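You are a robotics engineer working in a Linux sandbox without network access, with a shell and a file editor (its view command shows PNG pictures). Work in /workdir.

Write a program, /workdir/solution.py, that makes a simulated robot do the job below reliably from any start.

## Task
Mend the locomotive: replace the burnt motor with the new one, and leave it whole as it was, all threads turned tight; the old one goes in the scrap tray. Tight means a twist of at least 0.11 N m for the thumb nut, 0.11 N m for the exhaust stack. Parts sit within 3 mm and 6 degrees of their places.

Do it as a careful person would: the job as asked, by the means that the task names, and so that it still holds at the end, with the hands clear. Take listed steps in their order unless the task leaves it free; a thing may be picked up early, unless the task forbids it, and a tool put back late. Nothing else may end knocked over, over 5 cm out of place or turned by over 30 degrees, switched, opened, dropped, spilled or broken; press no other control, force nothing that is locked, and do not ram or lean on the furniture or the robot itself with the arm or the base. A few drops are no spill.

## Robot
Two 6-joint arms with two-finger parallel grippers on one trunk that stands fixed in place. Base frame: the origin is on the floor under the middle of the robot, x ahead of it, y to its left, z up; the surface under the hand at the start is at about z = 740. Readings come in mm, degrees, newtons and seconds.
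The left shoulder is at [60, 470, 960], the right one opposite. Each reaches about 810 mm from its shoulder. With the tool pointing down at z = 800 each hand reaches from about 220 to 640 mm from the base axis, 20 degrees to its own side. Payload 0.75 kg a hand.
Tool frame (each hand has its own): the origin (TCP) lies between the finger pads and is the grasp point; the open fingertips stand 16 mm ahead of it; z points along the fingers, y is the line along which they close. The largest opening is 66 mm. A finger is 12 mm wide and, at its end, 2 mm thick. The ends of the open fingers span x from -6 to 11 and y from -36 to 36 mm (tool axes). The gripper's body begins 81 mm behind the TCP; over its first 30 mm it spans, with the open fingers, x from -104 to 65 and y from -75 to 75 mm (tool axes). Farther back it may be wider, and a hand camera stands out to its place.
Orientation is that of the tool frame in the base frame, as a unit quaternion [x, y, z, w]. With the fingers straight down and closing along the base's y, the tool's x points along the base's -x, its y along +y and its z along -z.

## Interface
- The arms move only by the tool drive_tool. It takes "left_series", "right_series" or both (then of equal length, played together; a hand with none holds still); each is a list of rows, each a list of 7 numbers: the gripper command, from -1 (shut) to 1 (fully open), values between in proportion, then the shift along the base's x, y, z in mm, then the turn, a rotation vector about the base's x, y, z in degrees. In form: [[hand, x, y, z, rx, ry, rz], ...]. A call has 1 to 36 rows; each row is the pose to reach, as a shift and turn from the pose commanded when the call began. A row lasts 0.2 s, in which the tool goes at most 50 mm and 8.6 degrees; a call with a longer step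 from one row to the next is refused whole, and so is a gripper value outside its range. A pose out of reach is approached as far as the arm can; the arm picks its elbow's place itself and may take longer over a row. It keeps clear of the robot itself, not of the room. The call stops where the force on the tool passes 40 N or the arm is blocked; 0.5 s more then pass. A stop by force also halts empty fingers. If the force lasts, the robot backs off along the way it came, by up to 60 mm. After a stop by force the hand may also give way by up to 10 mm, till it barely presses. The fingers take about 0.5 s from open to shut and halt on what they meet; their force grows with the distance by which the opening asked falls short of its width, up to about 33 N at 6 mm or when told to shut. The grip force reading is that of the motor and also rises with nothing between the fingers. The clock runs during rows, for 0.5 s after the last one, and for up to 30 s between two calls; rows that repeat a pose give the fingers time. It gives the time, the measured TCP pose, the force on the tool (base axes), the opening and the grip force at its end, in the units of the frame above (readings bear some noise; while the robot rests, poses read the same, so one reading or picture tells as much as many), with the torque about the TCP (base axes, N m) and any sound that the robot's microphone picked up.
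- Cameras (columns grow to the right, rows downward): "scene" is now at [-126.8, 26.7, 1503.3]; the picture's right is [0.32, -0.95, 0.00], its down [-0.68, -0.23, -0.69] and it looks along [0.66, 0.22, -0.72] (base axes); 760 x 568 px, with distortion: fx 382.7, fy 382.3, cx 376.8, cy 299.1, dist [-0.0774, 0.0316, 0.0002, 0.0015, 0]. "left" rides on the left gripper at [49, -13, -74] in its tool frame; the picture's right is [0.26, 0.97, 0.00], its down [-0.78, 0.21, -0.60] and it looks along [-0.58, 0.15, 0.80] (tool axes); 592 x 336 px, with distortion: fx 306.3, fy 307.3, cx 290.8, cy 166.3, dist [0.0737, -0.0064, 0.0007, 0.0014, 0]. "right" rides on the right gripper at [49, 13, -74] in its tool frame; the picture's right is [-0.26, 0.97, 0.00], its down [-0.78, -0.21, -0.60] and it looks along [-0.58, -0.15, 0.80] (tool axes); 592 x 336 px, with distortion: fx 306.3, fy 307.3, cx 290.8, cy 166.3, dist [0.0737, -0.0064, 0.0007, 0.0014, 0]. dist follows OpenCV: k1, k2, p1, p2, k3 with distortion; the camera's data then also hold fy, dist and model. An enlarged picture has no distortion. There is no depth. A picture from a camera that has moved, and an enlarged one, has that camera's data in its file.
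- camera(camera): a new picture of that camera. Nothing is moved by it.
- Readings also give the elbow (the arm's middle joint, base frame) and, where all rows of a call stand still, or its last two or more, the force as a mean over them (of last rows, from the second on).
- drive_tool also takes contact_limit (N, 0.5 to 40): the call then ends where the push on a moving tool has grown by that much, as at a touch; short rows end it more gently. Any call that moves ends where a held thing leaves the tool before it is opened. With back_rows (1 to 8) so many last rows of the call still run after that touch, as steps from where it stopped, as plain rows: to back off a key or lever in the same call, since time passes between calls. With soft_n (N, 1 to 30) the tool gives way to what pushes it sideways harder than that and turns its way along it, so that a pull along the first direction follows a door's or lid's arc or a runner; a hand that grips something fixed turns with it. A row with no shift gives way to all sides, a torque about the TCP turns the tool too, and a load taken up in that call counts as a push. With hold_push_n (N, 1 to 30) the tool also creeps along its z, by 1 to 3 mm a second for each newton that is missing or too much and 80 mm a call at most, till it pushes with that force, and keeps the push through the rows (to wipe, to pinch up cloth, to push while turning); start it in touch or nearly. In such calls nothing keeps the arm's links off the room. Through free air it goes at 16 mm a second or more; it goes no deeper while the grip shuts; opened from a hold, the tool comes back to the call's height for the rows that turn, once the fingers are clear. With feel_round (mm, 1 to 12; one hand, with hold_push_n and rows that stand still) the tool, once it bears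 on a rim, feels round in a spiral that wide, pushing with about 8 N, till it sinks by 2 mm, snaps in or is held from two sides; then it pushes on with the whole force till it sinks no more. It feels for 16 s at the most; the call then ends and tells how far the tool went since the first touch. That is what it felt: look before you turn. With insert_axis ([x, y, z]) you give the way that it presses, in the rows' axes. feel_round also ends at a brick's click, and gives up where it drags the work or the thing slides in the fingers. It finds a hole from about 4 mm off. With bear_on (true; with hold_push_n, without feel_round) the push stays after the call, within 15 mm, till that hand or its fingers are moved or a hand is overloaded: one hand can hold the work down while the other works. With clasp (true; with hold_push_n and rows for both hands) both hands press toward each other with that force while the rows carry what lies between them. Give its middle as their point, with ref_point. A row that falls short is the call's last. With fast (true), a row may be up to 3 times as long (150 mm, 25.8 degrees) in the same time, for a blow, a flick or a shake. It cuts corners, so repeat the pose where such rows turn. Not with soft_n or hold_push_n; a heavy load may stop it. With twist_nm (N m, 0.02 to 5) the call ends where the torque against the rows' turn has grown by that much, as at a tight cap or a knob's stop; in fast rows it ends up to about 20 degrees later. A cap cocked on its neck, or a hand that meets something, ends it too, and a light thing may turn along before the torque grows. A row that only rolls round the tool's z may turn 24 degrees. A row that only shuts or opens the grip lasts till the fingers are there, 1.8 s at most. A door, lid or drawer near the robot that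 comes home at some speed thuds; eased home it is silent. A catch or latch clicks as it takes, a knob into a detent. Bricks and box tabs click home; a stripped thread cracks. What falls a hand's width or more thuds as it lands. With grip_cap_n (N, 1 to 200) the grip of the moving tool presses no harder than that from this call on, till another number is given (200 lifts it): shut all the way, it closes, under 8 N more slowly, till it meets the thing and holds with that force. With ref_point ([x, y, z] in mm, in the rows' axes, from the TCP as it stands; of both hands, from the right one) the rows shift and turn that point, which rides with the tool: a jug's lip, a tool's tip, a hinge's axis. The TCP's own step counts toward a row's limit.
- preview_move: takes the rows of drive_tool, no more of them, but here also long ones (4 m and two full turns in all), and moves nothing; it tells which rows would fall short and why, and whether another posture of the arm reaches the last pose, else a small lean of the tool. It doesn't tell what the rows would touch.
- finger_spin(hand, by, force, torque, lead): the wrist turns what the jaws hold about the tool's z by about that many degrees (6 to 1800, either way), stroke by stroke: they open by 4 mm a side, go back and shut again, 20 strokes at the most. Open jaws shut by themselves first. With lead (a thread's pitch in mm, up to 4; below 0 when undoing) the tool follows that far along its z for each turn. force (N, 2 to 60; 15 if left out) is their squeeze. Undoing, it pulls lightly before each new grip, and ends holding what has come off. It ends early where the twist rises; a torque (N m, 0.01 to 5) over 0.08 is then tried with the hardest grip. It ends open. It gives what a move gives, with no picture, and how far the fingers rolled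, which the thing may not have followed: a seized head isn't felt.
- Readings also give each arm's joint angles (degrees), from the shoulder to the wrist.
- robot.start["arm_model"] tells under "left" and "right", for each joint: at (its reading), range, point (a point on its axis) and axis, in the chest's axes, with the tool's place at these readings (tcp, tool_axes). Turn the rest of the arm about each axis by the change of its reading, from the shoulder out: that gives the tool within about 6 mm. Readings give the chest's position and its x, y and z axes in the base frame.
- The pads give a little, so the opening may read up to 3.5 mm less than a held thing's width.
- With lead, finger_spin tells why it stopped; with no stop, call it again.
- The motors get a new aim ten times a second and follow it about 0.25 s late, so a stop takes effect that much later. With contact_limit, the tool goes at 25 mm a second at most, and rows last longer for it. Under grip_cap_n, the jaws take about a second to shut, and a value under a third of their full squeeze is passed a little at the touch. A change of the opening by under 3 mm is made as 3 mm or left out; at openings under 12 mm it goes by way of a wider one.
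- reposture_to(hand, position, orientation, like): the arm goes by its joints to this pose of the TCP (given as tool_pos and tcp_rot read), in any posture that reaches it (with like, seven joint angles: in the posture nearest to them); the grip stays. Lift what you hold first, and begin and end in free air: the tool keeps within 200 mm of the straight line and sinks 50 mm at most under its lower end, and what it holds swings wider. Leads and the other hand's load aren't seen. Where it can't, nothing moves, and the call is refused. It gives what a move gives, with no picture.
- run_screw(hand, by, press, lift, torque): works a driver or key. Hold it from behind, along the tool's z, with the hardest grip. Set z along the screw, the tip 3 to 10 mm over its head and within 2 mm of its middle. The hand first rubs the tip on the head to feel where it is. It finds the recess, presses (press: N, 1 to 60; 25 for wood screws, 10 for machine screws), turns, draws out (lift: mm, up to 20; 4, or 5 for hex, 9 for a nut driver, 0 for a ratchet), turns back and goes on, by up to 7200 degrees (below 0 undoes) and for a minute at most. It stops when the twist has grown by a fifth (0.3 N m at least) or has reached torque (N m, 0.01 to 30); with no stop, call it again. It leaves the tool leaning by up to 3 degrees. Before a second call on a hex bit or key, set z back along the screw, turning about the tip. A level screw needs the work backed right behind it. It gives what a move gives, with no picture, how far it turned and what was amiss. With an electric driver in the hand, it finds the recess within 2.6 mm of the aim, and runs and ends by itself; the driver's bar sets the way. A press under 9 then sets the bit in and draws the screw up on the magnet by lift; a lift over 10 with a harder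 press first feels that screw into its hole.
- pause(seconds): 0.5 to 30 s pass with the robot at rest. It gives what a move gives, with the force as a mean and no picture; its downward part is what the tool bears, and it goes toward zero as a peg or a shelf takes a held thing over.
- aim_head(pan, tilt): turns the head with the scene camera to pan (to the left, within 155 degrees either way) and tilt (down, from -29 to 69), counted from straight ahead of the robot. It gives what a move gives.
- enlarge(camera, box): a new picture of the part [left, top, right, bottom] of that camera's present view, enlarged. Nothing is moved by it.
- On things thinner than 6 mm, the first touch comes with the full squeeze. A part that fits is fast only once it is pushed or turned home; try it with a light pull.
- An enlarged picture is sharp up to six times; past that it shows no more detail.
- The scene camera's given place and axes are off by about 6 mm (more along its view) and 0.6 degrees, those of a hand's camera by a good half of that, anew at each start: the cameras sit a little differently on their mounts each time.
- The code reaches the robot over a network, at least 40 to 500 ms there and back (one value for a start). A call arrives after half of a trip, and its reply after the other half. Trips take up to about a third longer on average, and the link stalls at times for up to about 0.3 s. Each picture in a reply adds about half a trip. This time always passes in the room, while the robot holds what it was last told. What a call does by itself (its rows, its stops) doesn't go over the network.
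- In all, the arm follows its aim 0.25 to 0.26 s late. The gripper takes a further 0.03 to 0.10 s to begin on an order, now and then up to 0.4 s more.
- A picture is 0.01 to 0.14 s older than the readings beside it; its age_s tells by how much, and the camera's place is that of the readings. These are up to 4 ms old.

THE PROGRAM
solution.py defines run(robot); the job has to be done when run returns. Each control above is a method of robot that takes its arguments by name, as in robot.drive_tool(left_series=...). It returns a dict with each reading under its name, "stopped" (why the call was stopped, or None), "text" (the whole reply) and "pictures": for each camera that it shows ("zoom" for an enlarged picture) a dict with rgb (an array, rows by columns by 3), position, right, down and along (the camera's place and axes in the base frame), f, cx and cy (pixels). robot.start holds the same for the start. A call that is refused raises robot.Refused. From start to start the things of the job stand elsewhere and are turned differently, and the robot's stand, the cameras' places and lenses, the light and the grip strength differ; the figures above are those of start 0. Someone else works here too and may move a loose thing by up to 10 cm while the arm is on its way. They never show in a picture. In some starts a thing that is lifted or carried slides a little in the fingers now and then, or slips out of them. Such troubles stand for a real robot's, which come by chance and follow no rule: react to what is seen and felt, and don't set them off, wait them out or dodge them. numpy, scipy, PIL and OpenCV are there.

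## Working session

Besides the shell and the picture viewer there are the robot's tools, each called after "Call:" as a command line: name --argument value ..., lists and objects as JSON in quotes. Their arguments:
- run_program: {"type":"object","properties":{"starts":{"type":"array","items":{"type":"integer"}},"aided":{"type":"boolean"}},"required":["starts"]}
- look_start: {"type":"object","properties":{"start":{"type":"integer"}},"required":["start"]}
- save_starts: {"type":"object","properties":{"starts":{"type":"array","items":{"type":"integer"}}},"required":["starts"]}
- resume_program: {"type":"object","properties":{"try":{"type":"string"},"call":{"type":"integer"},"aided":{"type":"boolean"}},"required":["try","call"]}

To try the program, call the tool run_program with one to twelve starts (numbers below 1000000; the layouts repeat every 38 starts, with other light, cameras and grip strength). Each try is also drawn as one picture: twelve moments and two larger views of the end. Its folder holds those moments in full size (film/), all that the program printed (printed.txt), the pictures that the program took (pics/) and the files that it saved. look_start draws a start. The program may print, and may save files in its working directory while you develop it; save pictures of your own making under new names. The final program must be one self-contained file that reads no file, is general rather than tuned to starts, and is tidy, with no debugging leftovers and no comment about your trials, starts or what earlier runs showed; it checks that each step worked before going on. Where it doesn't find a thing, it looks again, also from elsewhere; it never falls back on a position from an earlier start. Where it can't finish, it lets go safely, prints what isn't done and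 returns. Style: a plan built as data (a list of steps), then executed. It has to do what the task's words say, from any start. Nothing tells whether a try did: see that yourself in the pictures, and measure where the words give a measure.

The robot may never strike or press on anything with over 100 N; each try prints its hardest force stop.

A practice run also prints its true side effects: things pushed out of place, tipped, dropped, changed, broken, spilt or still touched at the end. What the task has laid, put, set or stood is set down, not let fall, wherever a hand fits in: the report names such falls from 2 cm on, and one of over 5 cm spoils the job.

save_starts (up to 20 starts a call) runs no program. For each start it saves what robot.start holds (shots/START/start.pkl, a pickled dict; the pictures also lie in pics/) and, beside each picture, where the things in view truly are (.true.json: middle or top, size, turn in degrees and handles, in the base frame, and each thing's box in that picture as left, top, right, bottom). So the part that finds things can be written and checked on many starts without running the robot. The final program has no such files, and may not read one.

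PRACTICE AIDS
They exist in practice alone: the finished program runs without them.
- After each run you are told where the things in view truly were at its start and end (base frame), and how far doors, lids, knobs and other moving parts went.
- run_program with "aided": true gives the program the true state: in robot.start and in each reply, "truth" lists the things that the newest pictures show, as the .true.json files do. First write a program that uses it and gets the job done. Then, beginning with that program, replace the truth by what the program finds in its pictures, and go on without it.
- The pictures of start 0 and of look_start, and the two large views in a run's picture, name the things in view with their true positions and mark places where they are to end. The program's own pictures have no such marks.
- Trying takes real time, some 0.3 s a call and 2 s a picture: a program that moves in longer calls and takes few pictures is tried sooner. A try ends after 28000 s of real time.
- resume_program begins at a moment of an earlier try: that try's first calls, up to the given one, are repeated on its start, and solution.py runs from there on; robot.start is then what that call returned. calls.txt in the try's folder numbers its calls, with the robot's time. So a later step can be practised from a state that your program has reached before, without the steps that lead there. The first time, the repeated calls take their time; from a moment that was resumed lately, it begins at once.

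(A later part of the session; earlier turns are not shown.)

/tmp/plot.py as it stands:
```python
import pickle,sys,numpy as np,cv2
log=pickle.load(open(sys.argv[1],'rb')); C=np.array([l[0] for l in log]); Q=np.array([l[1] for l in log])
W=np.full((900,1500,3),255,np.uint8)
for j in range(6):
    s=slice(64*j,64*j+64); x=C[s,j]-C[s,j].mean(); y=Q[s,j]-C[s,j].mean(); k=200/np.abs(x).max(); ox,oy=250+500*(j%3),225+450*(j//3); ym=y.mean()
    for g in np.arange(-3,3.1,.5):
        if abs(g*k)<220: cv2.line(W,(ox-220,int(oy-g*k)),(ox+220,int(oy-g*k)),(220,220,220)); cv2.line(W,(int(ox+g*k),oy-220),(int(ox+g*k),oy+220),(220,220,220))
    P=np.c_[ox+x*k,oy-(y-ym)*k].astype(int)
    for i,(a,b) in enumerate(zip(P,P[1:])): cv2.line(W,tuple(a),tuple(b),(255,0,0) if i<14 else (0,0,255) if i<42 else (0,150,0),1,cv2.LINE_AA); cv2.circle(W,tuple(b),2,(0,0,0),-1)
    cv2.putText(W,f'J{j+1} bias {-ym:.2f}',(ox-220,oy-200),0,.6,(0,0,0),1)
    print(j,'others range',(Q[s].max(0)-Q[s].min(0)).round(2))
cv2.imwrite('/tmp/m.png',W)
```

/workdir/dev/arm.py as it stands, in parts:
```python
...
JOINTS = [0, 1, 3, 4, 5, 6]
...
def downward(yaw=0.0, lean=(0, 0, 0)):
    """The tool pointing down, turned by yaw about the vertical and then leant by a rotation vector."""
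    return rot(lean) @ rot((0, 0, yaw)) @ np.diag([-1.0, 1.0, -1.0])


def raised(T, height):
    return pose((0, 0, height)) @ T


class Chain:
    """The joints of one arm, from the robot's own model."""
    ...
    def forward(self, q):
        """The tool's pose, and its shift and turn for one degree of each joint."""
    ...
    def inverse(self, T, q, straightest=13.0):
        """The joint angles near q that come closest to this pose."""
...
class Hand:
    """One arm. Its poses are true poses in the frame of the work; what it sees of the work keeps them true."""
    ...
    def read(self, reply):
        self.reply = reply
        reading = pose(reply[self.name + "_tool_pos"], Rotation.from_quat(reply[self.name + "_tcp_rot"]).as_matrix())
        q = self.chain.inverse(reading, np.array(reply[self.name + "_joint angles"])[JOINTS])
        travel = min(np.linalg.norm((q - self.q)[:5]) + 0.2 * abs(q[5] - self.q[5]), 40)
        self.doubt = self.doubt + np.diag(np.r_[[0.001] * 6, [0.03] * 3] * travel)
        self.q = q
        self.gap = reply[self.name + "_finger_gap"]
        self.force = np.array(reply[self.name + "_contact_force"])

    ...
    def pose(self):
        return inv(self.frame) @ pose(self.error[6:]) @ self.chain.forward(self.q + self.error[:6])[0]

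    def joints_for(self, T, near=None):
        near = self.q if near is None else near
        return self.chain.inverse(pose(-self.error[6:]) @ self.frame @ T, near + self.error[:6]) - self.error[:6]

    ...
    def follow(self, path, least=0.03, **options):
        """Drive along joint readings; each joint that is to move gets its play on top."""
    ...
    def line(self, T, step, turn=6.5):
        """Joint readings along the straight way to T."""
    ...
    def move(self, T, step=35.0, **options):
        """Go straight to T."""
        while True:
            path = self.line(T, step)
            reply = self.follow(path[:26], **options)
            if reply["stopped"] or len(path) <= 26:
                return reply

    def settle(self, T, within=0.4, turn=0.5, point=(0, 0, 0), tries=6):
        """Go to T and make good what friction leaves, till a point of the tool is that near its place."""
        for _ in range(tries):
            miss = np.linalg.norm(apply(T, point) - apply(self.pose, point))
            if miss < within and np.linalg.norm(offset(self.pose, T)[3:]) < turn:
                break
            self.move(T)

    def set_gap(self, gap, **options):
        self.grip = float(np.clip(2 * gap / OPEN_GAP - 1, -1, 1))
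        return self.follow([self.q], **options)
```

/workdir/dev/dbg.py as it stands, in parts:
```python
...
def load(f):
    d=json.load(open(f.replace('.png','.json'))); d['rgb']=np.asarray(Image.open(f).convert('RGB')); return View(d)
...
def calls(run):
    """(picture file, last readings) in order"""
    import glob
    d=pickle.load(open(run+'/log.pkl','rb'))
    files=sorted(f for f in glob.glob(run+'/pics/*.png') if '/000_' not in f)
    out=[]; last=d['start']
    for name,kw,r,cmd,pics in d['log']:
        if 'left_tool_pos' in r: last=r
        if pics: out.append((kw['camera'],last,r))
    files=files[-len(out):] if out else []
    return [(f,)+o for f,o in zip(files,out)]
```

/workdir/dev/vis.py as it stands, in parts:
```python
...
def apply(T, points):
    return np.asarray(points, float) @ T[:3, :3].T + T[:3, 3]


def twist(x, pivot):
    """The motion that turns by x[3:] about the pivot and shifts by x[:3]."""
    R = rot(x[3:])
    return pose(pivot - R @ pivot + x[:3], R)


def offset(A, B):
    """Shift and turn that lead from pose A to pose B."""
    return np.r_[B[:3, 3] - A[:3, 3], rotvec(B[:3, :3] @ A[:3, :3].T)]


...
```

Call:
run_program --starts '[11]' --aided true

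```text
start 11: the program ran to its end; ended at 71 s after 49 calls; force stops 0; side effects: none; picture: runs/010_start11/film.png
truly, at the start (base frame, mm): new motor middle [407.0, 303.0, 774.0], turned -78.0 degrees; engine bonnet middle [385.0, 27.0, 825.0], turned -90.0 degrees; locomotive cab middle [385.0, 123.0, 846.0], turned -90.0 degrees; exhaust stack middle [385.0, -31.0, 872.0], turned -90.0 degrees; scrap tray top [435.0, -235.0, 756.0], turned 90.0 degrees; locomotive chassis middle [385.0, 55.0, 814.0], turned -90.0 degrees; locomotive project board middle [350.0, 55.0, 760.0], turned -90.0 degrees; scrap tray middle [435.0, -235.0, 763.0], turned -90.0 degrees; locomotive leaflet middle [644.0, 68.0, 873.0], turned -96.0 degrees
truly, at the end (base frame, mm): new motor middle [407.0, 303.0, 774.0], turned -78.0 degrees; engine bonnet middle [385.0, 27.0, 825.0], turned -90.0 degrees; locomotive cab middle [385.0, 123.0, 846.0], turned -90.0 degrees; exhaust stack middle [385.0, -31.0, 872.0], turned -90.0 degrees; scrap tray top [435.0, -235.0, 756.0], turned 90.0 degrees; locomotive chassis middle [385.0, 55.0, 814.0], turned -90.0 degrees; locomotive project board middle [350.0, 55.0, 760.0], turned -90.0 degrees; locomotive leaflet middle [644.0, 68.0, 873.0], turned -96.0 degrees; scrap tray middle [435.0, -235.0, 763.0], turned -90.0 degrees; green t-shirt middle [551.0, -547.0, 776.0], its own corners (two of the hem, then the upper outer ends) [[631.0, -550.0, 743.0], [556.0, -569.0, 741.0], [533.0, -447.0, 741.0], [611.0, -618.0, 743.0]], the middle of its top edge [458.0, -493.0, 742.0], 17% lying open
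```

```bash
cd /workdir; cat runs/010_start11/out.txt
```

```text
pause 7.4 [ -1.3    4.1  -10.     1.03   0.92  -0.23] [-0.19  0.42  1.18  0.04 -0.22 -0.42] [-8.2 10.5 -1.1]
pause 8.7 [-1.3   3.9  -9.6   1.03  0.92 -0.23] [-0.18  0.45  1.04  0.04 -0.12 -0.41] [-8.2  9.7 -1.5]
pause 10.1 [-1.2   3.7  -9.5   1.03  0.92 -0.23] [-0.17  0.51  0.93  0.04 -0.05 -0.4 ] [-7.9  9.  -1.6]
pause 11.4 [-1.2   3.6  -9.5   1.03  0.92 -0.23] [-0.16  0.53  0.89  0.04 -0.04 -0.4 ] [-5.5  8.9 -1.4]
pause 12.8 [-1.1   3.4  -9.4   1.03  0.92 -0.23] [-0.16  0.58  0.77  0.04  0.02 -0.39] [-5.7  7.3 -2.1]
pause 14.2 [-1.1   3.1  -9.6   1.03  0.92 -0.23] [-0.14  0.65  0.69  0.04  0.04 -0.37] [-4.7  7.5 -0.7]
pause 15.6 [-1.1   3.   -9.6   0.92  0.92 -0.23] [-0.16  0.59  0.8   0.11 -0.1  -0.4 ] [-6.3  5.9 -0.4]
pause 17.0 [-1.1   2.9  -9.6   0.92  0.92 -0.23] [-0.15  0.61  0.76  0.11 -0.08 -0.39] [-4.1  6.6 -0.6]
pause 18.4 [-1.1   2.8  -9.6   0.92  0.92 -0.23] [-0.14  0.63  0.73  0.11 -0.06 -0.38] [-4.7  6.  -1. ]
pause 19.8 [-1.1   2.7  -9.6   0.92  0.92 -0.23] [-0.14  0.65  0.69  0.12 -0.05 -0.38] [-4.7  4.5 -0.4]
zero 20.9 [-1.1   2.6  -9.7   0.92  0.92 -0.23] [-0.13  0.67  0.67  0.12 -0.05 -0.37] [-4.   4.8  0.2]
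zero 22.1 [-1.1   2.6  -9.7   0.92  0.92 -0.23] [-0.13  0.67  0.67  0.12 -0.05 -0.37] [-3.8  4.8 -0.4]
zero 23.2 [-0.9   2.8  -9.8   0.92  0.92 -0.23] [-0.16  0.67  0.7   0.11 -0.07 -0.4 ] [-3.9  4.8 -0.2]
zero 24.2 [-0.9   2.8  -9.8   0.92  0.92 -0.23] [-0.16  0.67  0.7   0.11 -0.07 -0.4 ] [-3.6  4.1 -0.1]
zero 25.4 [-0.9   2.7  -9.9   0.92  0.92 -0.23] [-0.15  0.69  0.67  0.11 -0.07 -0.39] [-4.3  4.1  0.3]
zero 26.4 [-0.9   2.7  -9.9   0.92  0.92 -0.23] [-0.15  0.69  0.67  0.11 -0.07 -0.39] [-3.   3.4 -0.9]
zero 27.5 [ -0.9    2.6  -10.     0.92   0.92  -0.23] [-0.15  0.71  0.65  0.11 -0.07 -0.39] [-3.   5.4 -0.3]
zero 28.5 [ -0.9    2.6  -10.     0.92   0.92  -0.23] [-0.15  0.71  0.65  0.11 -0.07 -0.39] [-2.1  3.9  0.5]
zero 29.6 [ -0.9    2.5  -10.     0.92   0.92  -0.23] [-0.14  0.73  0.62  0.11 -0.06 -0.38] [-2.6  3.8  0.4]
zero 30.7 [ -0.9    2.5  -10.1    0.92   0.92  -0.23] [-0.14  0.74  0.63  0.11 -0.08 -0.38] [-2.7  2.3 -0.6]
zero5 32.6 [ -0.9    2.5  -10.2    0.92   0.92  -0.23] [-0.14  0.74  0.65  0.11 -0.09 -0.38] [-1.9  2.5  0.3]
zero5 34.5 [ -0.9    2.4  -10.2    0.92   0.92  -0.23] [-0.13  0.76  0.61  0.12 -0.08 -0.37] [-1.7  3.2  0.6]
zero5 36.5 [ -0.9    2.4  -10.3    0.92   0.92  -0.23] [-0.13  0.76  0.62  0.12 -0.09 -0.37] [-2.2  2.6  0.7]
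zero5 38.3 [ -1.2    2.1  -10.3    0.92   0.92  -0.23] [-0.09  0.77  0.61  0.12 -0.09 -0.33] [-0.9  1.3  0.2]
zero5 40.2 [ -1.2    2.1  -10.4    1.03   0.92  -0.23] [-0.06  0.86  0.48  0.04  0.05 -0.29] [-1.7  2.3 -0.1]
other 41.3 [ -1.2    2.1  -10.4    1.03   0.92  -0.23] [-0.06  0.86  0.48  0.04  0.05 -0.29] [-1.7  2.  -0.3]
other 42.4 [ -1.2    2.   -10.5    1.03   0.92  -0.23] [-0.05  0.88  0.45  0.04  0.05 -0.29] [-1.8  2.1  0.4]
other 43.5 [ -1.2    2.   -10.5    1.03   0.92  -0.23] [-0.05  0.88  0.45  0.04  0.05 -0.29] [-0.9  2.3 -0.3]
other 44.5 [ -1.2    2.   -10.6    1.03   0.92  -0.23] [-0.05  0.88  0.47  0.04  0.03 -0.29] [-2.1  2.  -0.9]
other 45.6 [ -1.2    2.   -10.6    1.03   0.92  -0.23] [-0.05  0.88  0.47  0.04  0.03 -0.29] [-0.9  2.1  0.2]
back 47.7 [-0.6   1.2  -9.2   0.8   0.8  -0.23] [-0.07  0.88  0.19  0.1   0.05 -0.31] [ 3.5 -4.2  2.8]
  pause 49.1 [-0.7   1.2  -9.4   0.8   0.8  -0.23] [-0.06  0.87  0.25  0.1   0.01 -0.3 ] [ 1.  -0.3  1. ]
  pause 50.4 [-0.8   1.3  -9.6   0.8   0.8  -0.23] [-0.06  0.84  0.35  0.1  -0.06 -0.3 ] [ 2.3 -1.1  1.9]
  pause 51.9 [-0.8   1.5  -9.7   0.8   0.8  -0.23] [-0.08  0.8   0.44  0.1  -0.11 -0.31] [ 0.6 -0.7  1. ]
back 53.9 [-0.4   0.5  -8.2   0.69  0.69 -0.23] [-0.03  0.89 -0.01  0.09  0.09 -0.27] [ 3.9 -3.7  2.3]
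  pause 55.3 [-0.6   0.6  -8.6   0.69  0.69 -0.23] [-0.02  0.84  0.15  0.09 -0.02 -0.26] [ 2.7 -3.8  1.9]
  pause 56.7 [-0.5   0.9  -8.7   0.8   0.69 -0.11] [-0.03  0.88  0.09  0.02  0.08 -0.14] [ 3.8 -2.9  2.4]
  pause 58.1 [-0.6   1.   -8.9   0.8   0.8  -0.11] [-0.06  0.92  0.07  0.1   0.14 -0.18] [ 2.6 -3.1  2.2]
back 60.2 [-0.6   1.   -9.7   0.8   0.8  -0.11] [-0.06  0.94  0.19  0.1  -0.   -0.18] [ 3.7 -4.   2.7]
  pause 61.6 [ -0.9    1.3  -11.     0.92   0.8   -0.11] [-0.03  0.93  0.45  0.03 -0.16 -0.14] [ 4.4 -4.4  1.6]
  pause 63.0 [ -1.     1.4  -11.2    0.92   0.8   -0.11] [-0.02  0.9   0.54  0.03 -0.23 -0.14] [ 3.3 -4.6  2.9]
  pause 64.4 [ -1.1    1.5  -11.4    0.92   0.92  -0.11] [-0.06  0.94  0.52  0.12 -0.17 -0.18] [ 3.2 -4.1  2.1]
back 66.5 [-0.6   0.7  -8.7   0.69  0.69 -0.11] [-0.03  0.83  0.2   0.09 -0.06 -0.15] [ 3.4 -2.9  1.8]
  pause 67.9 [-0.7   1.   -9.7   0.8   0.69 -0.11] [-0.02  0.85  0.35  0.02 -0.14 -0.13] [ 3.6 -3.3  1.7]
  pause 69.3 [ -0.8    1.1  -10.     0.8    0.8   -0.11] [-0.05  0.89  0.34  0.1  -0.1  -0.17] [ 3.6 -3.9  1.8]
  pause 70.6 [ -0.9    1.2  -10.2    0.8    0.8   -0.11] [-0.05  0.85  0.44  0.1  -0.16 -0.17] [ 3.2 -3.8  2.4]
```

```bash
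cd /workdir; cat > /tmp/p2.py <<'EOF'
import sys,pickle; sys.path.insert(0,'/workdir/dev')
from arm import *
np.set_printoptions(precision=2,suppress=True,linewidth=220)
log=pickle.load(open('runs/009_start11/hy.pkl','rb'))
ch=Chain(pickle.load(open('shots/11/start.pkl','rb')),'left')
out=[];R=[]
for c,q,t,qr,F in log:
    T=ch.forward(q)[0]; T0,J=ch.forward(qr); R.append(offset(T0,T))
R=np.array(R); print(R.mean(0),R.std(0))
for (c,q,t,qr,F),r in zip(log,R):
    T0,J=ch.forward(qr); W=np.diag([1/.03]*3+[1/.035]*3)
    d=np.linalg.solve(J.T@W@W@J+np.eye(6)/.029**2,J.T@W@W@(r-R.mean(0)))
    out.append((c,qr+d,t,qr,F))
pickle.dump(out,open('/tmp/hy.pkl','wb'))
EOF
python3 /tmp/p2.py; python3 /tmp/plot.py /tmp/hy.pkl
```

```text
[-0.14 -0.01 -0.08  0.01 -0.01 -0.02] [0.22 0.21 0.33 0.06 0.06 0.06]
0 others range [1.79 0.47 0.67 0.39 0.82 0.29]
1 others range [0.26 2.85 0.66 0.33 0.99 0.16]
2 others range [0.08 0.41 3.91 0.21 1.35 0.14]
3 others range [0.09 0.13 0.47 2.22 0.67 0.11]
4 others range [0.08 0.13 0.63 0.25 2.84 0.06]
5 others range [0.08 0.11 0.39 0.38 0.78 2.74]
```

View /tmp/m.png

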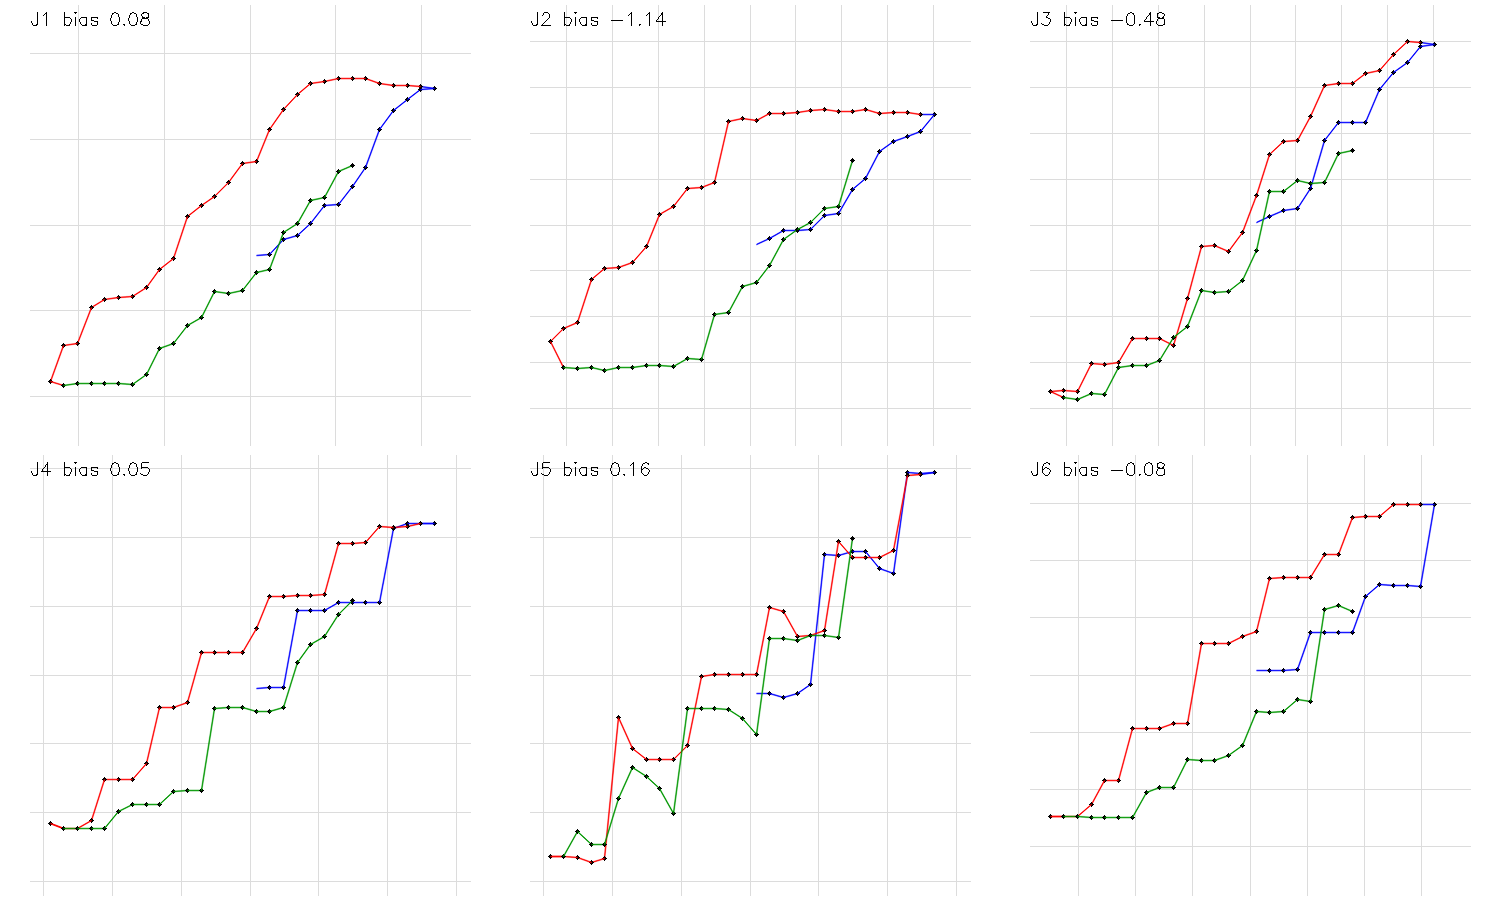

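```bash
cd /workdir; cat > solution.py <<'EOF'
import sys,os,pickle; sys.path.insert(0,'/workdir/dev')
from arm import *
np.set_printoptions(precision=2,suppress=True,linewidth=200)
def run(robot):
    H={n:Hand(robot,n,np.eye(4)) for n in ('left','right')}
    for n,h in H.items(): h.move(pose((300,300*h.side,1020),downward()))
    h=H['left']; T=pose((400,60,940),downward())
    h.read(robot.reposture_to(hand='left',position=[400,60,940],orientation=[0,1,0,0]))
    robot.pause(seconds=30)
    log=[]; c=np.zeros(6)
    for j,st in zip(range(6),(.25,.25,.25,.08,.08,.1)):
        e=np.eye(6)[j]
        for s,n in ((1,30),(-1,30)):
            for _ in range(n):
                r=robot.drive_tool(left_series=[[1,*map(float,e*s*st)]]); c=c+e*s*st
                log.append((j,c[j],r['left_tool_pos'],r['left_joint angles'],r['left_contact_force'],r['left_moment'],r['left_elbow']))
    pickle.dump(log,open('hy.pkl','wb'))
EOF
cat > /tmp/plot2.py <<'EOF'
import pickle,sys,numpy as np,cv2
log=pickle.load(open(sys.argv[1],'rb'))
W=np.full((1000,1500,3),255,np.uint8)
P=np.array([l[2] for l in log]); Q=np.array([l[3] for l in log])[:,[0,1,3,4,5,6]]; F=np.array([l[4] for l in log]); M=np.array([l[5] for l in log])
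cols=[(0,0,255),(0,150,0),(255,0,0),(0,180,220),(200,0,200),(0,0,0)]
for k,(A,sc,nm) in enumerate(((P-P[0],18,'pos'),(Q-Q[0],50,'joints'),(F,9,'F'),(M,500,'M'))):
    oy=150+245*k; cv2.putText(W,nm,(5,oy-100),0,.6,(0,0,0)); cv2.line(W,(0,oy),(1500,oy),(200,200,200))
    for j in range(A.shape[1]):
        cv2.polylines(W,[np.c_[30+4*np.arange(len(A)),oy-A[:,j]*sc].astype(np.int32)],False,cols[j],1,cv2.LINE_AA)
for i in range(0,361,30): cv2.line(W,(30+4*i,0),(30+4*i,1000),(220,220,220))
cv2.imwrite('/tmp/m.png',W)
EOF
```

```text
(no output)
```

Call:
run_program --starts '[11]' --aided true

```text
start 11: the program ran to its end; ended at 430 s after 364 calls; force stops 0; side effects: none; picture: runs/011_start11/film.png
truly, at the start (base frame, mm): new motor middle [407.0, 303.0, 774.0], turned -78.0 degrees; engine bonnet middle [385.0, 27.0, 825.0], turned -90.0 degrees; locomotive cab middle [385.0, 123.0, 846.0], turned -90.0 degrees; exhaust stack middle [385.0, -31.0, 872.0], turned -90.0 degrees; scrap tray top [435.0, -235.0, 756.0], turned 90.0 degrees; locomotive chassis middle [385.0, 55.0, 814.0], turned -90.0 degrees; locomotive project board middle [350.0, 55.0, 760.0], turned -90.0 degrees; scrap tray middle [435.0, -235.0, 763.0], turned -90.0 degrees; locomotive leaflet middle [644.0, 68.0, 873.0], turned -96.0 degrees
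truly, at the end (base frame, mm): new motor middle [407.0, 303.0, 774.0], turned -78.0 degrees; engine bonnet middle [385.0, 27.0, 825.0], turned -90.0 degrees; locomotive cab middle [385.0, 123.0, 846.0], turned -90.0 degrees; exhaust stack middle [385.0, -31.0, 872.0], turned -90.0 degrees; scrap tray top [435.0, -235.0, 756.0], turned 90.0 degrees; locomotive chassis middle [385.0, 55.0, 814.0], turned -90.0 degrees; locomotive project board middle [350.0, 55.0, 760.0], turned -90.0 degrees; locomotive leaflet middle [644.0, 68.0, 873.0], turned -96.0 degrees; scrap tray middle [435.0, -235.0, 763.0], turned -90.0 degrees; green t-shirt middle [551.0, -547.0, 776.0], its own corners (two of the hem, then the upper outer ends) [[631.0, -550.0, 743.0], [556.0, -569.0, 741.0], [533.0, -447.0, 741.0], [611.0, -618.0, 743.0]], the middle of its top edge [458.0, -493.0, 742.0], 17% lying open
```

```bash
cd /workdir; python3 /tmp/plot2.py runs/011_start11/hy.pkl
```

```text
(no output)
```

View /tmp/m.png

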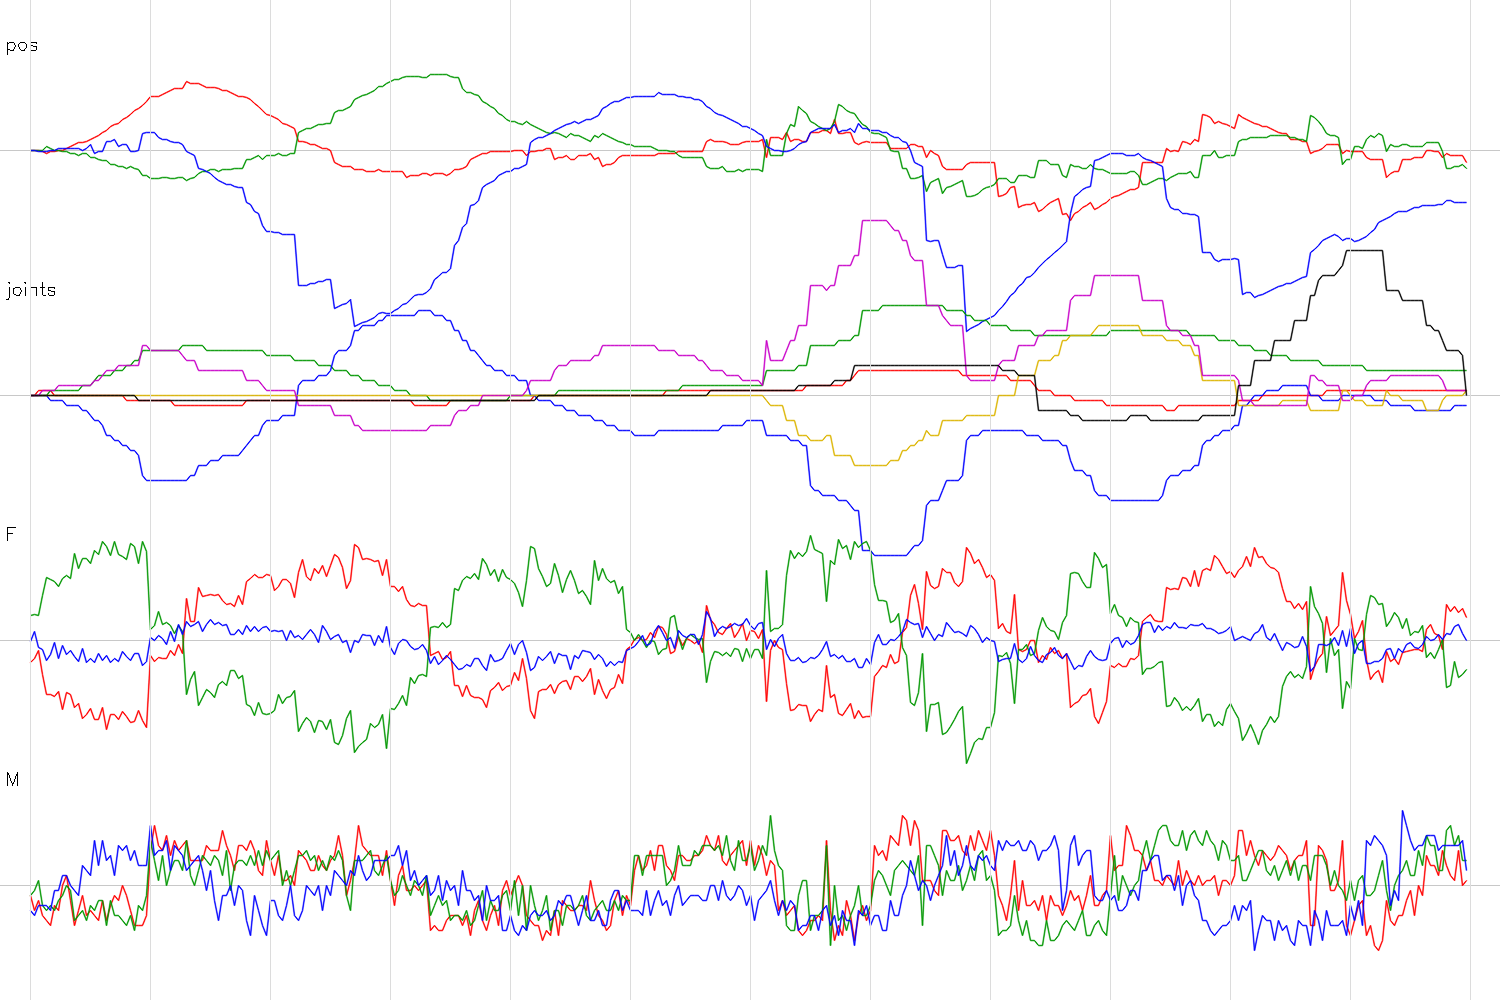

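```bash
cd /workdir; python3 - <<'EOF'
import pickle,numpy as np
np.set_printoptions(precision=2,suppress=True,linewidth=200)
log=pickle.load(open('runs/011_start11/hy.pkl','rb'))
for l in log[180:204]+log[300:345]: print(l[0],round(l[1],2),l[2],np.array(l[3])[[0,1,3,4,5,6]],l[4][:2],l[5])
EOF
```

```text
3 0.08 [399.2, 61.3, 930.3] [50.3 39.4 55.2  0.1 86.7 50.3] [1.1, -2.1] [0.09, 0.08, -0.02]
3 0.16 [399.2, 61.3, 930.2] [50.3 39.4 55.2  0.1 86.7 50.3] [0.9, -1.0] [0.04, 0.03, -0.07]
3 0.24 [399.2, 61.3, 930.0] [50.3 39.4 55.2  0.1 86.7 50.3] [0.2, -1.1] [0.08, 0.05, -0.03]
3 0.32 [399.3, 61.2, 929.9] [50.3 39.4 55.2  0.1 86.6 50.3] [1.2, -2.1] [0.06, 0.08, -0.02]
3 0.4 [398.3, 63.0, 929.3] [50.3 39.7 54.9  0.  87.5 50.3] [-6.8, 7.7] [0.02, 0.06, -0.01]
3 0.48 [399.4, 62.1, 929.2] [50.3 39.7 54.9 -0.1 87.1 50.3] [-1.2, 1.0] [0.05, 0.14, 0.01]
3 0.56 [399.4, 62.1, 929.1] [50.3 39.7 54.9 -0.1 87.1 50.3] [0.0, 1.3] [0.04, 0.07, -0.03]
3 0.64 [399.4, 62.1, 929.1] [50.3 39.7 54.9 -0.1 87.1 50.3] [-0.8, 1.3] [-0.05, 0.04, -0.06]
3 0.72 [399.3, 62.1, 929.0] [50.3 39.7 54.9 -0.1 87.1 50.3] [-1.1, 1.7] [-0.03, 0.03, -0.03]
3 0.8 [399.7, 63.3, 929.0] [50.3 39.7 54.9 -0.4 87.3 50.3] [-4.8, 7.2] [-0.06, -0.08, -0.05]
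3 0.88 [399.2, 63.8, 929.1] [50.3 39.7 54.8 -0.4 87.5 50.3] [-7.8, 9.9] [-0.05, -0.09, -0.03]
3 0.96 [399.3, 63.7, 929.2] [50.3 39.7 54.8 -0.4 87.5 50.3] [-7.7, 9.1] [-0.04, -0.09, -0.04]
3 1.04 [399.3, 64.8, 929.4] [50.3 39.8 54.8 -0.7 87.8 50.4] [-7.2, 9.7] [-0.09, -0.02, -0.09]
3 1.12 [399.2, 64.6, 929.5] [50.3 39.8 54.7 -0.7 87.8 50.4] [-7.3, 9.3] [-0.1, 0.01, -0.08]
3 1.2 [399.2, 64.4, 929.6] [50.4 39.8 54.7 -0.7 87.8 50.4] [-7.3, 9.8] [-0.09, 0.01, -0.08]
3 1.28 [399.7, 64.0, 930.1] [50.4 40.2 53.9 -0.8 88.6 50.4] [-9.1, 11.6] [-0.07, -0.09, -0.06]
3 1.36 [399.7, 63.9, 930.2] [50.4 40.2 53.8 -0.8 88.6 50.4] [-8.3, 10.1] [-0.07, -0.06, -0.06]
3 1.44 [399.7, 63.7, 930.3] [50.4 40.2 53.8 -0.8 88.6 50.4] [-7.7, 9.8] [-0.06, -0.06, -0.09]
3 1.52 [399.8, 63.6, 930.3] [50.4 40.2 53.7 -0.8 88.6 50.4] [-7.9, 9.6] [-0.07, -0.05, -0.05]
3 1.6 [399.8, 63.5, 930.3] [50.4 40.2 53.7 -0.7 88.5 50.4] [-2.8, 4.3] [0.09, 0.08, -0.04]
3 1.68 [399.6, 63.6, 930.3] [50.4 40.2 53.7 -0.7 88.6 50.4] [-6.4, 8.8] [-0.05, -0.12, -0.08]
3 1.76 [400.4, 64.0, 930.5] [50.4 40.2 53.7 -1.1 88.6 50.5] [-6.1, 8.4] [-0.11, 0.0, -0.06]
3 1.84 [399.6, 64.9, 930.1] [50.4 40.3 53.6 -1.1 89.  50.5] [-8.2, 11.2] [-0.08, -0.07, -0.1]
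3 1.92 [399.6, 64.8, 930.2] [50.4 40.3 53.6 -1.1 89.  50.5] [-8.4, 10.2] [-0.1, -0.06, -0.05]
5 0.1 [400.0, 62.1, 923.0] [50.  40.3 55.   0.4 86.8 49.8] [7.6, -7.1] [0.0, 0.05, -0.07]
5 0.2 [399.9, 62.1, 923.1] [50.  40.3 55.1  0.4 86.8 49.8] [7.0, -7.9] [0.02, 0.05, -0.04]
5 0.3 [400.7, 62.9, 923.0] [50.1 40.2 55.1 -0.1 86.7 50.4] [7.7, -8.7] [0.11, 0.06, -0.07]
5 0.4 [400.5, 63.0, 921.1] [50.1 40.2 55.5 -0.1 86.3 50.4] [8.2, -11.2] [0.11, 0.01, -0.04]
5 0.5 [400.4, 63.0, 921.2] [50.1 40.2 55.5 -0.1 86.3 50.4] [9.3, -10.4] [0.06, 0.01, -0.05]
5 0.6 [400.3, 63.1, 921.2] [50.1 40.2 55.6 -0.1 86.3 50.4] [8.2, -9.4] [0.09, 0.03, -0.03]
5 0.7 [400.2, 63.1, 920.9] [50.1 40.1 55.7 -0.1 86.2 50.9] [10.3, -10.4] [0.06, 0.05, -0.13]
5 0.8 [400.1, 63.1, 921.0] [50.1 40.1 55.7 -0.1 86.2 50.9] [9.2, -11.6] [0.04, 0.07, -0.09]
5 0.9 [400.0, 63.1, 921.1] [50.2 40.1 55.7 -0.1 86.2 50.9] [9.3, -10.1] [0.07, 0.07, -0.06]
5 1.0 [400.0, 63.1, 921.2] [50.2 40.1 55.8 -0.1 86.2 50.9] [8.5, -9.4] [0.06, 0.03, -0.07]
5 1.1 [399.9, 63.2, 921.3] [50.2 40.  55.8 -0.1 86.2 50.9] [8.1, -8.5] [0.05, 0.02, -0.07]
5 1.2 [399.8, 63.2, 921.4] [50.2 40.  55.8 -0.1 86.2 51.3] [7.9, -9.2] [0.06, 0.04, -0.11]
5 1.3 [399.7, 63.2, 921.5] [50.2 40.  55.8 -0.1 86.2 51.3] [7.5, -8.5] [0.08, 0.01, -0.07]
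5 1.4 [399.6, 63.2, 921.6] [50.2 40.  55.9  0.  86.2 51.3] [5.7, -5.2] [0.07, 0.03, -0.09]
5 1.5 [399.6, 63.2, 921.7] [50.2 40.  55.9  0.  86.2 51.3] [4.3, -4.1] [0.06, 0.05, -0.08]
5 1.6 [399.3, 63.1, 921.7] [50.2 39.9 55.9  0.  86.2 51.3] [4.3, -3.5] [0.03, 0.02, -0.11]
5 1.7 [399.3, 63.1, 921.8] [50.2 39.9 55.9  0.  86.2 51.7] [3.5, -4.2] [0.05, 0.05, -0.12]
5 1.8 [399.3, 63.0, 921.9] [50.2 39.9 55.9  0.  86.2 51.7] [4.1, -3.8] [0.06, 0.01, -0.07]
5 1.9 [399.2, 63.0, 922.0] [50.2 39.9 55.9  0.  86.2 51.7] [3.4, -4.3] [0.06, 0.04, -0.08]
5 2.0 [399.2, 62.9, 922.1] [50.2 39.9 55.9  0.  86.2 51.7] [4.3, -2.9] [0.09, 0.04, -0.08]
5 2.1 [398.5, 64.3, 923.4] [50.2 39.9 55.7 -0.2 86.8 52.2] [-4.4, 5.9] [-0.08, 0.01, -0.12]
5 2.2 [398.6, 64.2, 923.6] [50.2 39.9 55.7 -0.2 86.8 52.2] [-2.9, 3.7] [-0.08, 0.06, -0.05]
5 2.3 [398.7, 64.0, 923.8] [50.2 39.9 55.7 -0.2 86.7 52.5] [-2.1, 3.0] [0.08, 0.06, -0.07]
5 2.4 [398.8, 63.7, 924.1] [50.2 39.8 55.6 -0.2 86.7 52.6] [-1.5, 1.8] [0.07, 0.06, -0.11]
5 2.5 [399.0, 63.3, 924.2] [50.3 39.8 55.6 -0.2 86.6 52.6] [2.6, -3.6] [0.05, 0.04, -0.05]
5 2.6 [399.0, 63.2, 924.3] [50.3 39.8 55.6 -0.2 86.6 52.6] [0.5, 0.2] [-0.01, 0.0, -0.08]
5 2.7 [399.0, 63.2, 924.4] [50.3 39.8 55.6 -0.2 86.6 52.6] [1.1, -1.7] [-0.01, 0.03, -0.08]
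5 2.8 [399.0, 63.1, 924.3] [50.3 39.8 55.6 -0.2 86.6 52.7] [1.6, -1.1] [0.01, 0.0, -0.08]
5 2.9 [398.5, 61.6, 924.1] [50.3 39.8 55.7  0.2 86.3 52.8] [7.5, -7.6] [0.09, -0.01, -0.07]
5 3.0 [398.7, 61.9, 924.2] [50.3 39.8 55.7  0.2 86.3 53.1] [4.4, -4.6] [-0.08, -0.03, -0.1]
5 2.9 [398.6, 61.9, 924.2] [50.3 39.8 55.7  0.1 86.3 53.1] [2.8, -5.4] [-0.1, 0.01, -0.04]
5 2.8 [398.6, 62.6, 924.0] [50.3 39.8 55.7  0.  86.4 53.1] [0.2, 0.2] [-0.07, -0.03, -0.07]
5 2.7 [398.6, 62.6, 924.1] [50.3 39.8 55.7  0.  86.4 53.1] [1.0, -1.1] [-0.04, 0.01, -0.03]
5 2.6 [398.6, 62.5, 924.2] [50.3 39.8 55.7  0.  86.4 53.1] [2.2, -1.2] [-0.03, 0.02, -0.08]
5 2.5 [398.3, 63.0, 924.3] [50.3 39.7 55.7 -0.1 86.6 53.1] [-2.2, 2.8] [-0.1, -0.02, 0.09]
5 2.4 [398.2, 63.2, 924.5] [50.3 39.7 55.7 -0.1 86.7 53.1] [-4.4, 4.9] [-0.08, -0.02, 0.08]
5 2.3 [398.2, 63.1, 924.7] [50.3 39.7 55.6 -0.1 86.7 53.1] [-3.7, 4.7] [-0.12, -0.01, 0.1]
5 2.2 [398.2, 63.3, 925.1] [50.3 39.7 55.6 -0.1 86.7 53.1] [-3.4, 4.0] [-0.13, 0.02, 0.09]
5 2.1 [398.2, 63.2, 925.2] [50.3 39.7 55.6 -0.1 86.7 53.1] [-4.7, 4.1] [-0.11, 0.05, 0.08]
5 2.0 [397.2, 62.3, 925.3] [50.3 39.7 55.6  0.2 86.7 52.3] [-1.3, 1.5] [-0.03, -0.01, 0.06]
5 1.9 [397.4, 62.7, 925.4] [50.3 39.7 55.5  0.1 86.8 52.3] [-2.4, 2.2] [-0.07, -0.05, -0.04]
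5 1.8 [397.5, 62.6, 925.6] [50.3 39.7 55.5  0.1 86.8 52.3] [-2.0, 3.1] [-0.08, 0.0, -0.01]
5 1.7 [397.5, 62.6, 925.7] [50.3 39.7 55.5  0.1 86.8 52.3] [-2.7, 2.5] [-0.06, 0.02, -0.03]
5 1.6 [398.2, 62.7, 925.7] [50.3 39.7 55.5  0.  86.8 52.1] [-1.4, 1.3] [-0.06, 0.03, 0.15]
5 1.5 [398.2, 62.7, 925.7] [50.3 39.7 55.5  0.  86.8 52.1] [-1.3, 2.4] [-0.03, 0.05, 0.12]
```

```bash
cd /workdir
python3 - <<'EOF'
s=open('/workdir/dev/arm.py').read()
s=s.replace('''        q = self.chain.inverse(reading, np.array(reply[self.name + "_joint angles"])[JOINTS])
''','''        q = np.array(reply[self.name + "_joint angles"])[JOINTS]
        T, J = self.chain.forward(q)
        weighted = J.T * [4, 4, 4, 1, 1, 1]
        q = q + np.linalg.solve(weighted @ J + np.eye(6), weighted @ offset(T, reading))
''')
a=s.index('    def settle('); b=s.index('    def set_gap')
s=s[:a]+'''    def shift(self, way, step=4.0, **options):
        """Shift the command without turning it; friction is not made up for."""
        way = self.frame[:3, :3] @ way
        count = min(36, math.ceil(np.linalg.norm(way) / step + 1e-9))
        rows = [[self.grip, *map(float, way * (k + 1) / count), 0, 0, 0] for k in range(count)]
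        before = self.q
        reply = self.robot.drive_tool(**{self.name + "_series": rows}, **options)
        self.read(reply)
        went = self.q - before
        self.slack = np.where(np.abs(went) > 0.1, np.sign(went) * self.play, self.slack)
        return reply

    def ease(self, T, point=(0, 0, 0), within=0.35, tries=4):
        """Come to T from a little above, each joint running the way that it runs when the tool sinks.

        Friction then holds all joints back by a steady amount, so the last short shifts, and a descent after them, are true.
        """
        goal = apply(T, point)
        for _ in range(tries):
            q = self.joints_for(T)
            J = self.chain.forward(q)[1]
            run = np.linalg.solve(J, [0, 0, -6, 0, 0, 0])
            run[0] = 1e-3 * self.side
            run[:3] = np.sign(run[:3]) * np.maximum(np.abs(run[:3]), (0.4, 0.55, 0.8))
            run[3:] = -np.linalg.solve(J[3:, 3:], J[3:, :3] @ run[:3])
            away = -self.frame[:3, :3].T @ J[:3] @ run
            self.follow([q - 1.5 * run, q - 1.5 * run, q - 1.1 * run, q - 0.7 * run])
            for share in (0.25, 0):
                self.shift(goal + share * away - apply(self.pose, point))
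            miss = apply(self.pose, point) - goal
            if np.linalg.norm(miss * (1, 1, 0.3)) < within and np.linalg.norm(offset(self.pose, T)[3:]) < 1.0:
                return True
        return False

'''+s[b:]
open('/workdir/dev/arm.py','w').write(s)
EOF
cat > solution.py <<'EOF'
import sys,os; sys.path.insert(0,'/workdir/dev')
from arm import *
np.set_printoptions(precision=2,suppress=True,linewidth=200)
def run(robot):
    f=open('out.txt','w'); rng=np.random.default_rng(0)
    H={n:Hand(robot,n,np.eye(4)) for n in ('left','right')}
    for n,h in H.items(): h.move(pose((300,300*h.side,1020),downward()))
    for n,h in H.items():
        for P in ([400,40*h.side,935],[280,190*h.side,850],[435,35*h.side,930]):
            h.move(pose((*P[:2],940),downward()))
            T=pose(P,downward())
            for k in range(3):
                T=twist(np.r_[rng.normal(size=3)*[2,2,1],rng.normal(size=3)*.3],T[:3,3])@T
                E=[]; rd=h.read
                h.read=lambda r:(rd(r),E.append(offset(T,h.pose)))
                h.ease(T,tries=1); h.read=rd
                print(n[0],round(h.q[2]),*[e[:3] for e in E],E[-1][3:],end=' | ',file=f)
                for d in (4,8):
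                    h.shift(np.array([0,0,-4.])); print(offset(raised(T,-d),h.pose)[:3],end=' ',file=f)
                print(file=f)
            h.move(pose((*P[:2],940),downward()))
        h.move(pose((300,300*h.side,1020),downward()))
EOF
```

```text
(no output)
```

Call:
run_program --starts '[11]' --aided true

```text
start 11: the program ran to its end; ended at 152 s after 106 calls; force stops 0; side effects: none; picture: runs/012_start11/film.png
truly, at the start (base frame, mm): new motor middle [407.0, 303.0, 774.0], turned -78.0 degrees; engine bonnet middle [385.0, 27.0, 825.0], turned -90.0 degrees; locomotive cab middle [385.0, 123.0, 846.0], turned -90.0 degrees; exhaust stack middle [385.0, -31.0, 872.0], turned -90.0 degrees; scrap tray top [435.0, -235.0, 756.0], turned 90.0 degrees; locomotive chassis middle [385.0, 55.0, 814.0], turned -90.0 degrees; locomotive project board middle [350.0, 55.0, 760.0], turned -90.0 degrees; scrap tray middle [435.0, -235.0, 763.0], turned -90.0 degrees; locomotive leaflet middle [644.0, 68.0, 873.0], turned -96.0 degrees
truly, at the end (base frame, mm): new motor middle [407.0, 303.0, 774.0], turned -78.0 degrees; engine bonnet middle [385.0, 27.0, 825.0], turned -90.0 degrees; locomotive cab middle [385.0, 123.0, 846.0], turned -90.0 degrees; exhaust stack middle [385.0, -31.0, 872.0], turned -90.0 degrees; scrap tray top [435.0, -235.0, 756.0], turned 90.0 degrees; scrap tray middle [435.0, -235.0, 763.0], turned -90.0 degrees; locomotive chassis middle [385.0, 55.0, 814.0], turned -90.0 degrees; locomotive project board middle [350.0, 55.0, 760.0], turned -90.0 degrees; green t-shirt middle [551.0, -547.0, 776.0], its own corners (two of the hem, then the upper outer ends) [[631.0, -550.0, 743.0],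 [556.0, -569.0, 741.0], [533.0, -447.0, 741.0], [611.0, -618.0, 743.0]], the middle of its top edge [458.0, -493.0, 742.0], 17% lying open; duster middle [480.0, 613.0, 757.0], its own corners [[500.0, 625.0, 741.0], [548.0, 683.0, 741.0], [475.0, 665.0, 743.0], [454.0, 510.0, 742.0]], 33% lying open
```

```bash
cd /workdir; cat runs/012_start11/out.txt
```

```text
l 48 [3.65 1.96 9.66] [ 0.05  1.16 -1.54] [-0.85  1.76 -2.24] [0.73 0.09 0.01] | [0.05 0.17 1.66] [ 0.35 -0.44  3.06] 
l 46 [ 0.44  2.87 -4.04] [-1.56  3.37 -0.04] [ 0.14  0.47 -0.94] [1.11 1.16 0.2 ] | [ 0.54 -1.03  2.76] [ 1.44 -2.63  4.46] 
l 47 [1.79 5.81 3.11] [-1.61  3.01 -1.19] [-0.11 -0.19 -0.39] [ 1.4   0.85 -0.24] | [ 1.19 -2.29  3.51] [ 0.79 -2.69  3.31] 
l 117 [2.38 1.51 6.43] [ 0.28 -0.18  1.53] [-0.12  0.12 -0.47] [-0.23 -0.05  0.32] | [-0.12  0.12  0.13] [ 0.48 -0.88 -0.07] 
l 117 [1.47 1.53 5.87] [0.47 0.33 1.77] [-0.33 -0.07 -0.13] [-0.1  -0.24  0.29] | [-0.03 -0.67  0.17] [-0.13 -0.87  0.27] 
l 117 [1.09 0.95 5.53] [1.49 0.65 1.93] [ 0.19 -0.25 -0.17] [-0.08  0.4   0.17] | [-0.01 -0.95 -0.47] [-0.11 -0.56 -0.27] 
l 28 [3.41 0.56 0.12] [2.11 1.65 1.12] [-0.49 -0.15 -0.28] [ 0.46 -0.    0.11] | [-1.19 -0.14 -0.28] [-1.99  0.66 -0.08] 
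l 28 [2.02 1.39 3.45] [1.51 0.2  3.55] [-0.48  0.3  -1.05] [-0.26  0.2  -0.24] | [-0.69  0.5  -1.75] [-0.98  0.1  -1.65] 
l 28 [ 3.21  2.07 15.39] [-0.29  1.17 -8.91] [-0.88  0.86 11.2 ] [-0.42 -0.73  0.46] | [ 0.31 -0.63 10.5 ] [ 0.51 -0.83  9.09] 
r 49 [-1.92  2.11  3.07] [-1.32  0.21 -0.73] [-1.42 -2.49 -0.73] [-0.65  0.5   0.2 ] | [ 0.18 -0.79  3.27] [ 0.68 -0.29  4.57] 
r 47 [-4.35  0.25 -0.97] [-2.05 -1.25 -0.47] [-0.65 -0.15  0.13] [-1.11  0.9  -0.05] | [1.45 1.35 2.43] [1.35 1.25 2.63] 
r 46 [-1.22  3.31  3.7 ] [-0.82  0.71 -5.8 ] [-1.11 -2.18 -4.9 ] [-0.83  0.66 -0.06] | [-0.01 -0.69 -0.3 ] [1.09 0.01 1.7 ] 
r 116 [-0.21  1.74  4.88] [-0.61  1.04  1.68] [ 0.09 -0.17 -0.02] [0.01 0.08 0.05] | [-0.11 -0.37  0.68] [ 0.79 -0.17  0.78] 
r 116 [-2.    1.53  5.09] [-0.1   0.73  1.79] [-0.   -0.27  0.49] [ 0.02  0.02 -0.04] | [ 0.5  -0.27  0.39] [ 0.3  -0.27  0.49] 
r 116 [-0.85  1.77  5.41] [-1.15  0.27  2.01] [-0.45 -0.23 -0.39] [-0.04 -0.02  0.01] | [ 0.35 -0.23 -0.49] [0.75 0.07 0.11] 
r 28 [-0.92  1.16 -1.87] [-1.02  0.86 13.24] [  0.48  -0.44 -11.46] [-0.31  0.34  0.16] | [  0.67  -0.85 -11.37] [  0.58  -1.15 -10.86] 
r 25 [-3.44  2.83  7.37] [ 0.05 -0.08 -2.03] [-0.64 -1.07  1.47] [-0.21  0.12 -0.09] | [ 0.35 -0.18 -0.03] [0.65 0.12 0.17] 
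r 26 [-2.92  1.17  4.1 ] [-1.92  0.46  5.2 ] [0.89 0.77 3.1 ] [ 0.3  -0.44  0.1 ] | [ 0.78  0.27 -3.7 ] [ 1.38  0.37 -3.1 ] 
```

```bash
cd /workdir; cat > solution.py <<'EOF'
import sys,os,pickle; sys.path.insert(0,'/workdir/dev')
from arm import *
def run(robot):
    rng=np.random.default_rng(0)
    H={n:Hand(robot,n,np.eye(4)) for n in ('left','right')}
    for n,h in H.items(): h.move(pose((300,300*h.side,1020),downward()))
    log=[]
    for k,P in enumerate(([500,170,900],[520,150,910],[330,200,830],[470,200,860])):
        C={}
        for n,h in H.items():
            C[n]=np.array(P)*[1,h.side,1.]; 
            if n=='left' and P[2]<880: C[n][2]+=10
            r=robot.reposture_to(hand=n,position=[float(v) for v in C[n]],orientation=[0,1,0,0])
        C0={n:C[n].copy() for n in H}
        for i in range(50):
            kw={}
            for n,h in H.items():
                d=np.clip(rng.normal(size=3)*rng.choice([1,2.5,4])*[1,1,1.6]-.25*(C[n]-C0[n]),-12,12); m=max(1,math.ceil(np.linalg.norm(d)/4)); C[n]=C[n]+d
                kw[n+'_series']=[[1,*map(float,d*min(1,(j+1)/m)),0,0,0] for j in range(3)]
                kw[n+'_series'][-1]=[1,*map(float,d),0,0,0]
            r=robot.drive_tool(**kw)
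            for n,h in H.items():
                h.read(r); log.append((k,n,r['time'],h.chain.inverse(pose(C[n],downward()),h.q),h.q.copy(),h.chain.forward(h.q)[1],h.force,r[n+'_moment']))
        for n,h in H.items(): h.move(pose((*h.pose[:2,3]-[20,0],920),downward()))
    pickle.dump(log,open('hy.pkl','wb'))
EOF
cat > /tmp/p3.py <<'EOF'
import pickle,sys,numpy as np,cv2
from scipy.optimize import least_squares
np.set_printoptions(precision=2,suppress=True,linewidth=200)
for f in sys.argv[1:]:
  log=pickle.load(open(f,'rb'))
  for k in range(4):
    for n in ('left','right'):
        L=[l for l in log if l[0]==k and l[1]==n]; C=np.array([l[3] for l in L]); Q=np.array([l[4] for l in L]); J=L[0][5]
        out=[];E=[]
        for j in range(6):
            def res(p):
                s=C[1:,j]-p[0]-Q[:-1,j]; return Q[:-1,j]+s-(1-p[2])*np.clip(s,-p[1],p[1])-Q[1:,j]
            r=least_squares(res,[(C-Q)[:,j].mean(),.15,.1],bounds=([-3,0,0],[3,2,.6])); out.append(r.x); E.append(r.fun)
        out=np.array(out); E=np.array(E).T; print(k,n[0],round(Q[0,2]),'sag',out[:,0],'play',out[:,1],'creep',out[:,2],'res',E.std(0),'mm',(E@J[:3].T).std(0))
EOF
```

```text
(no output)
```

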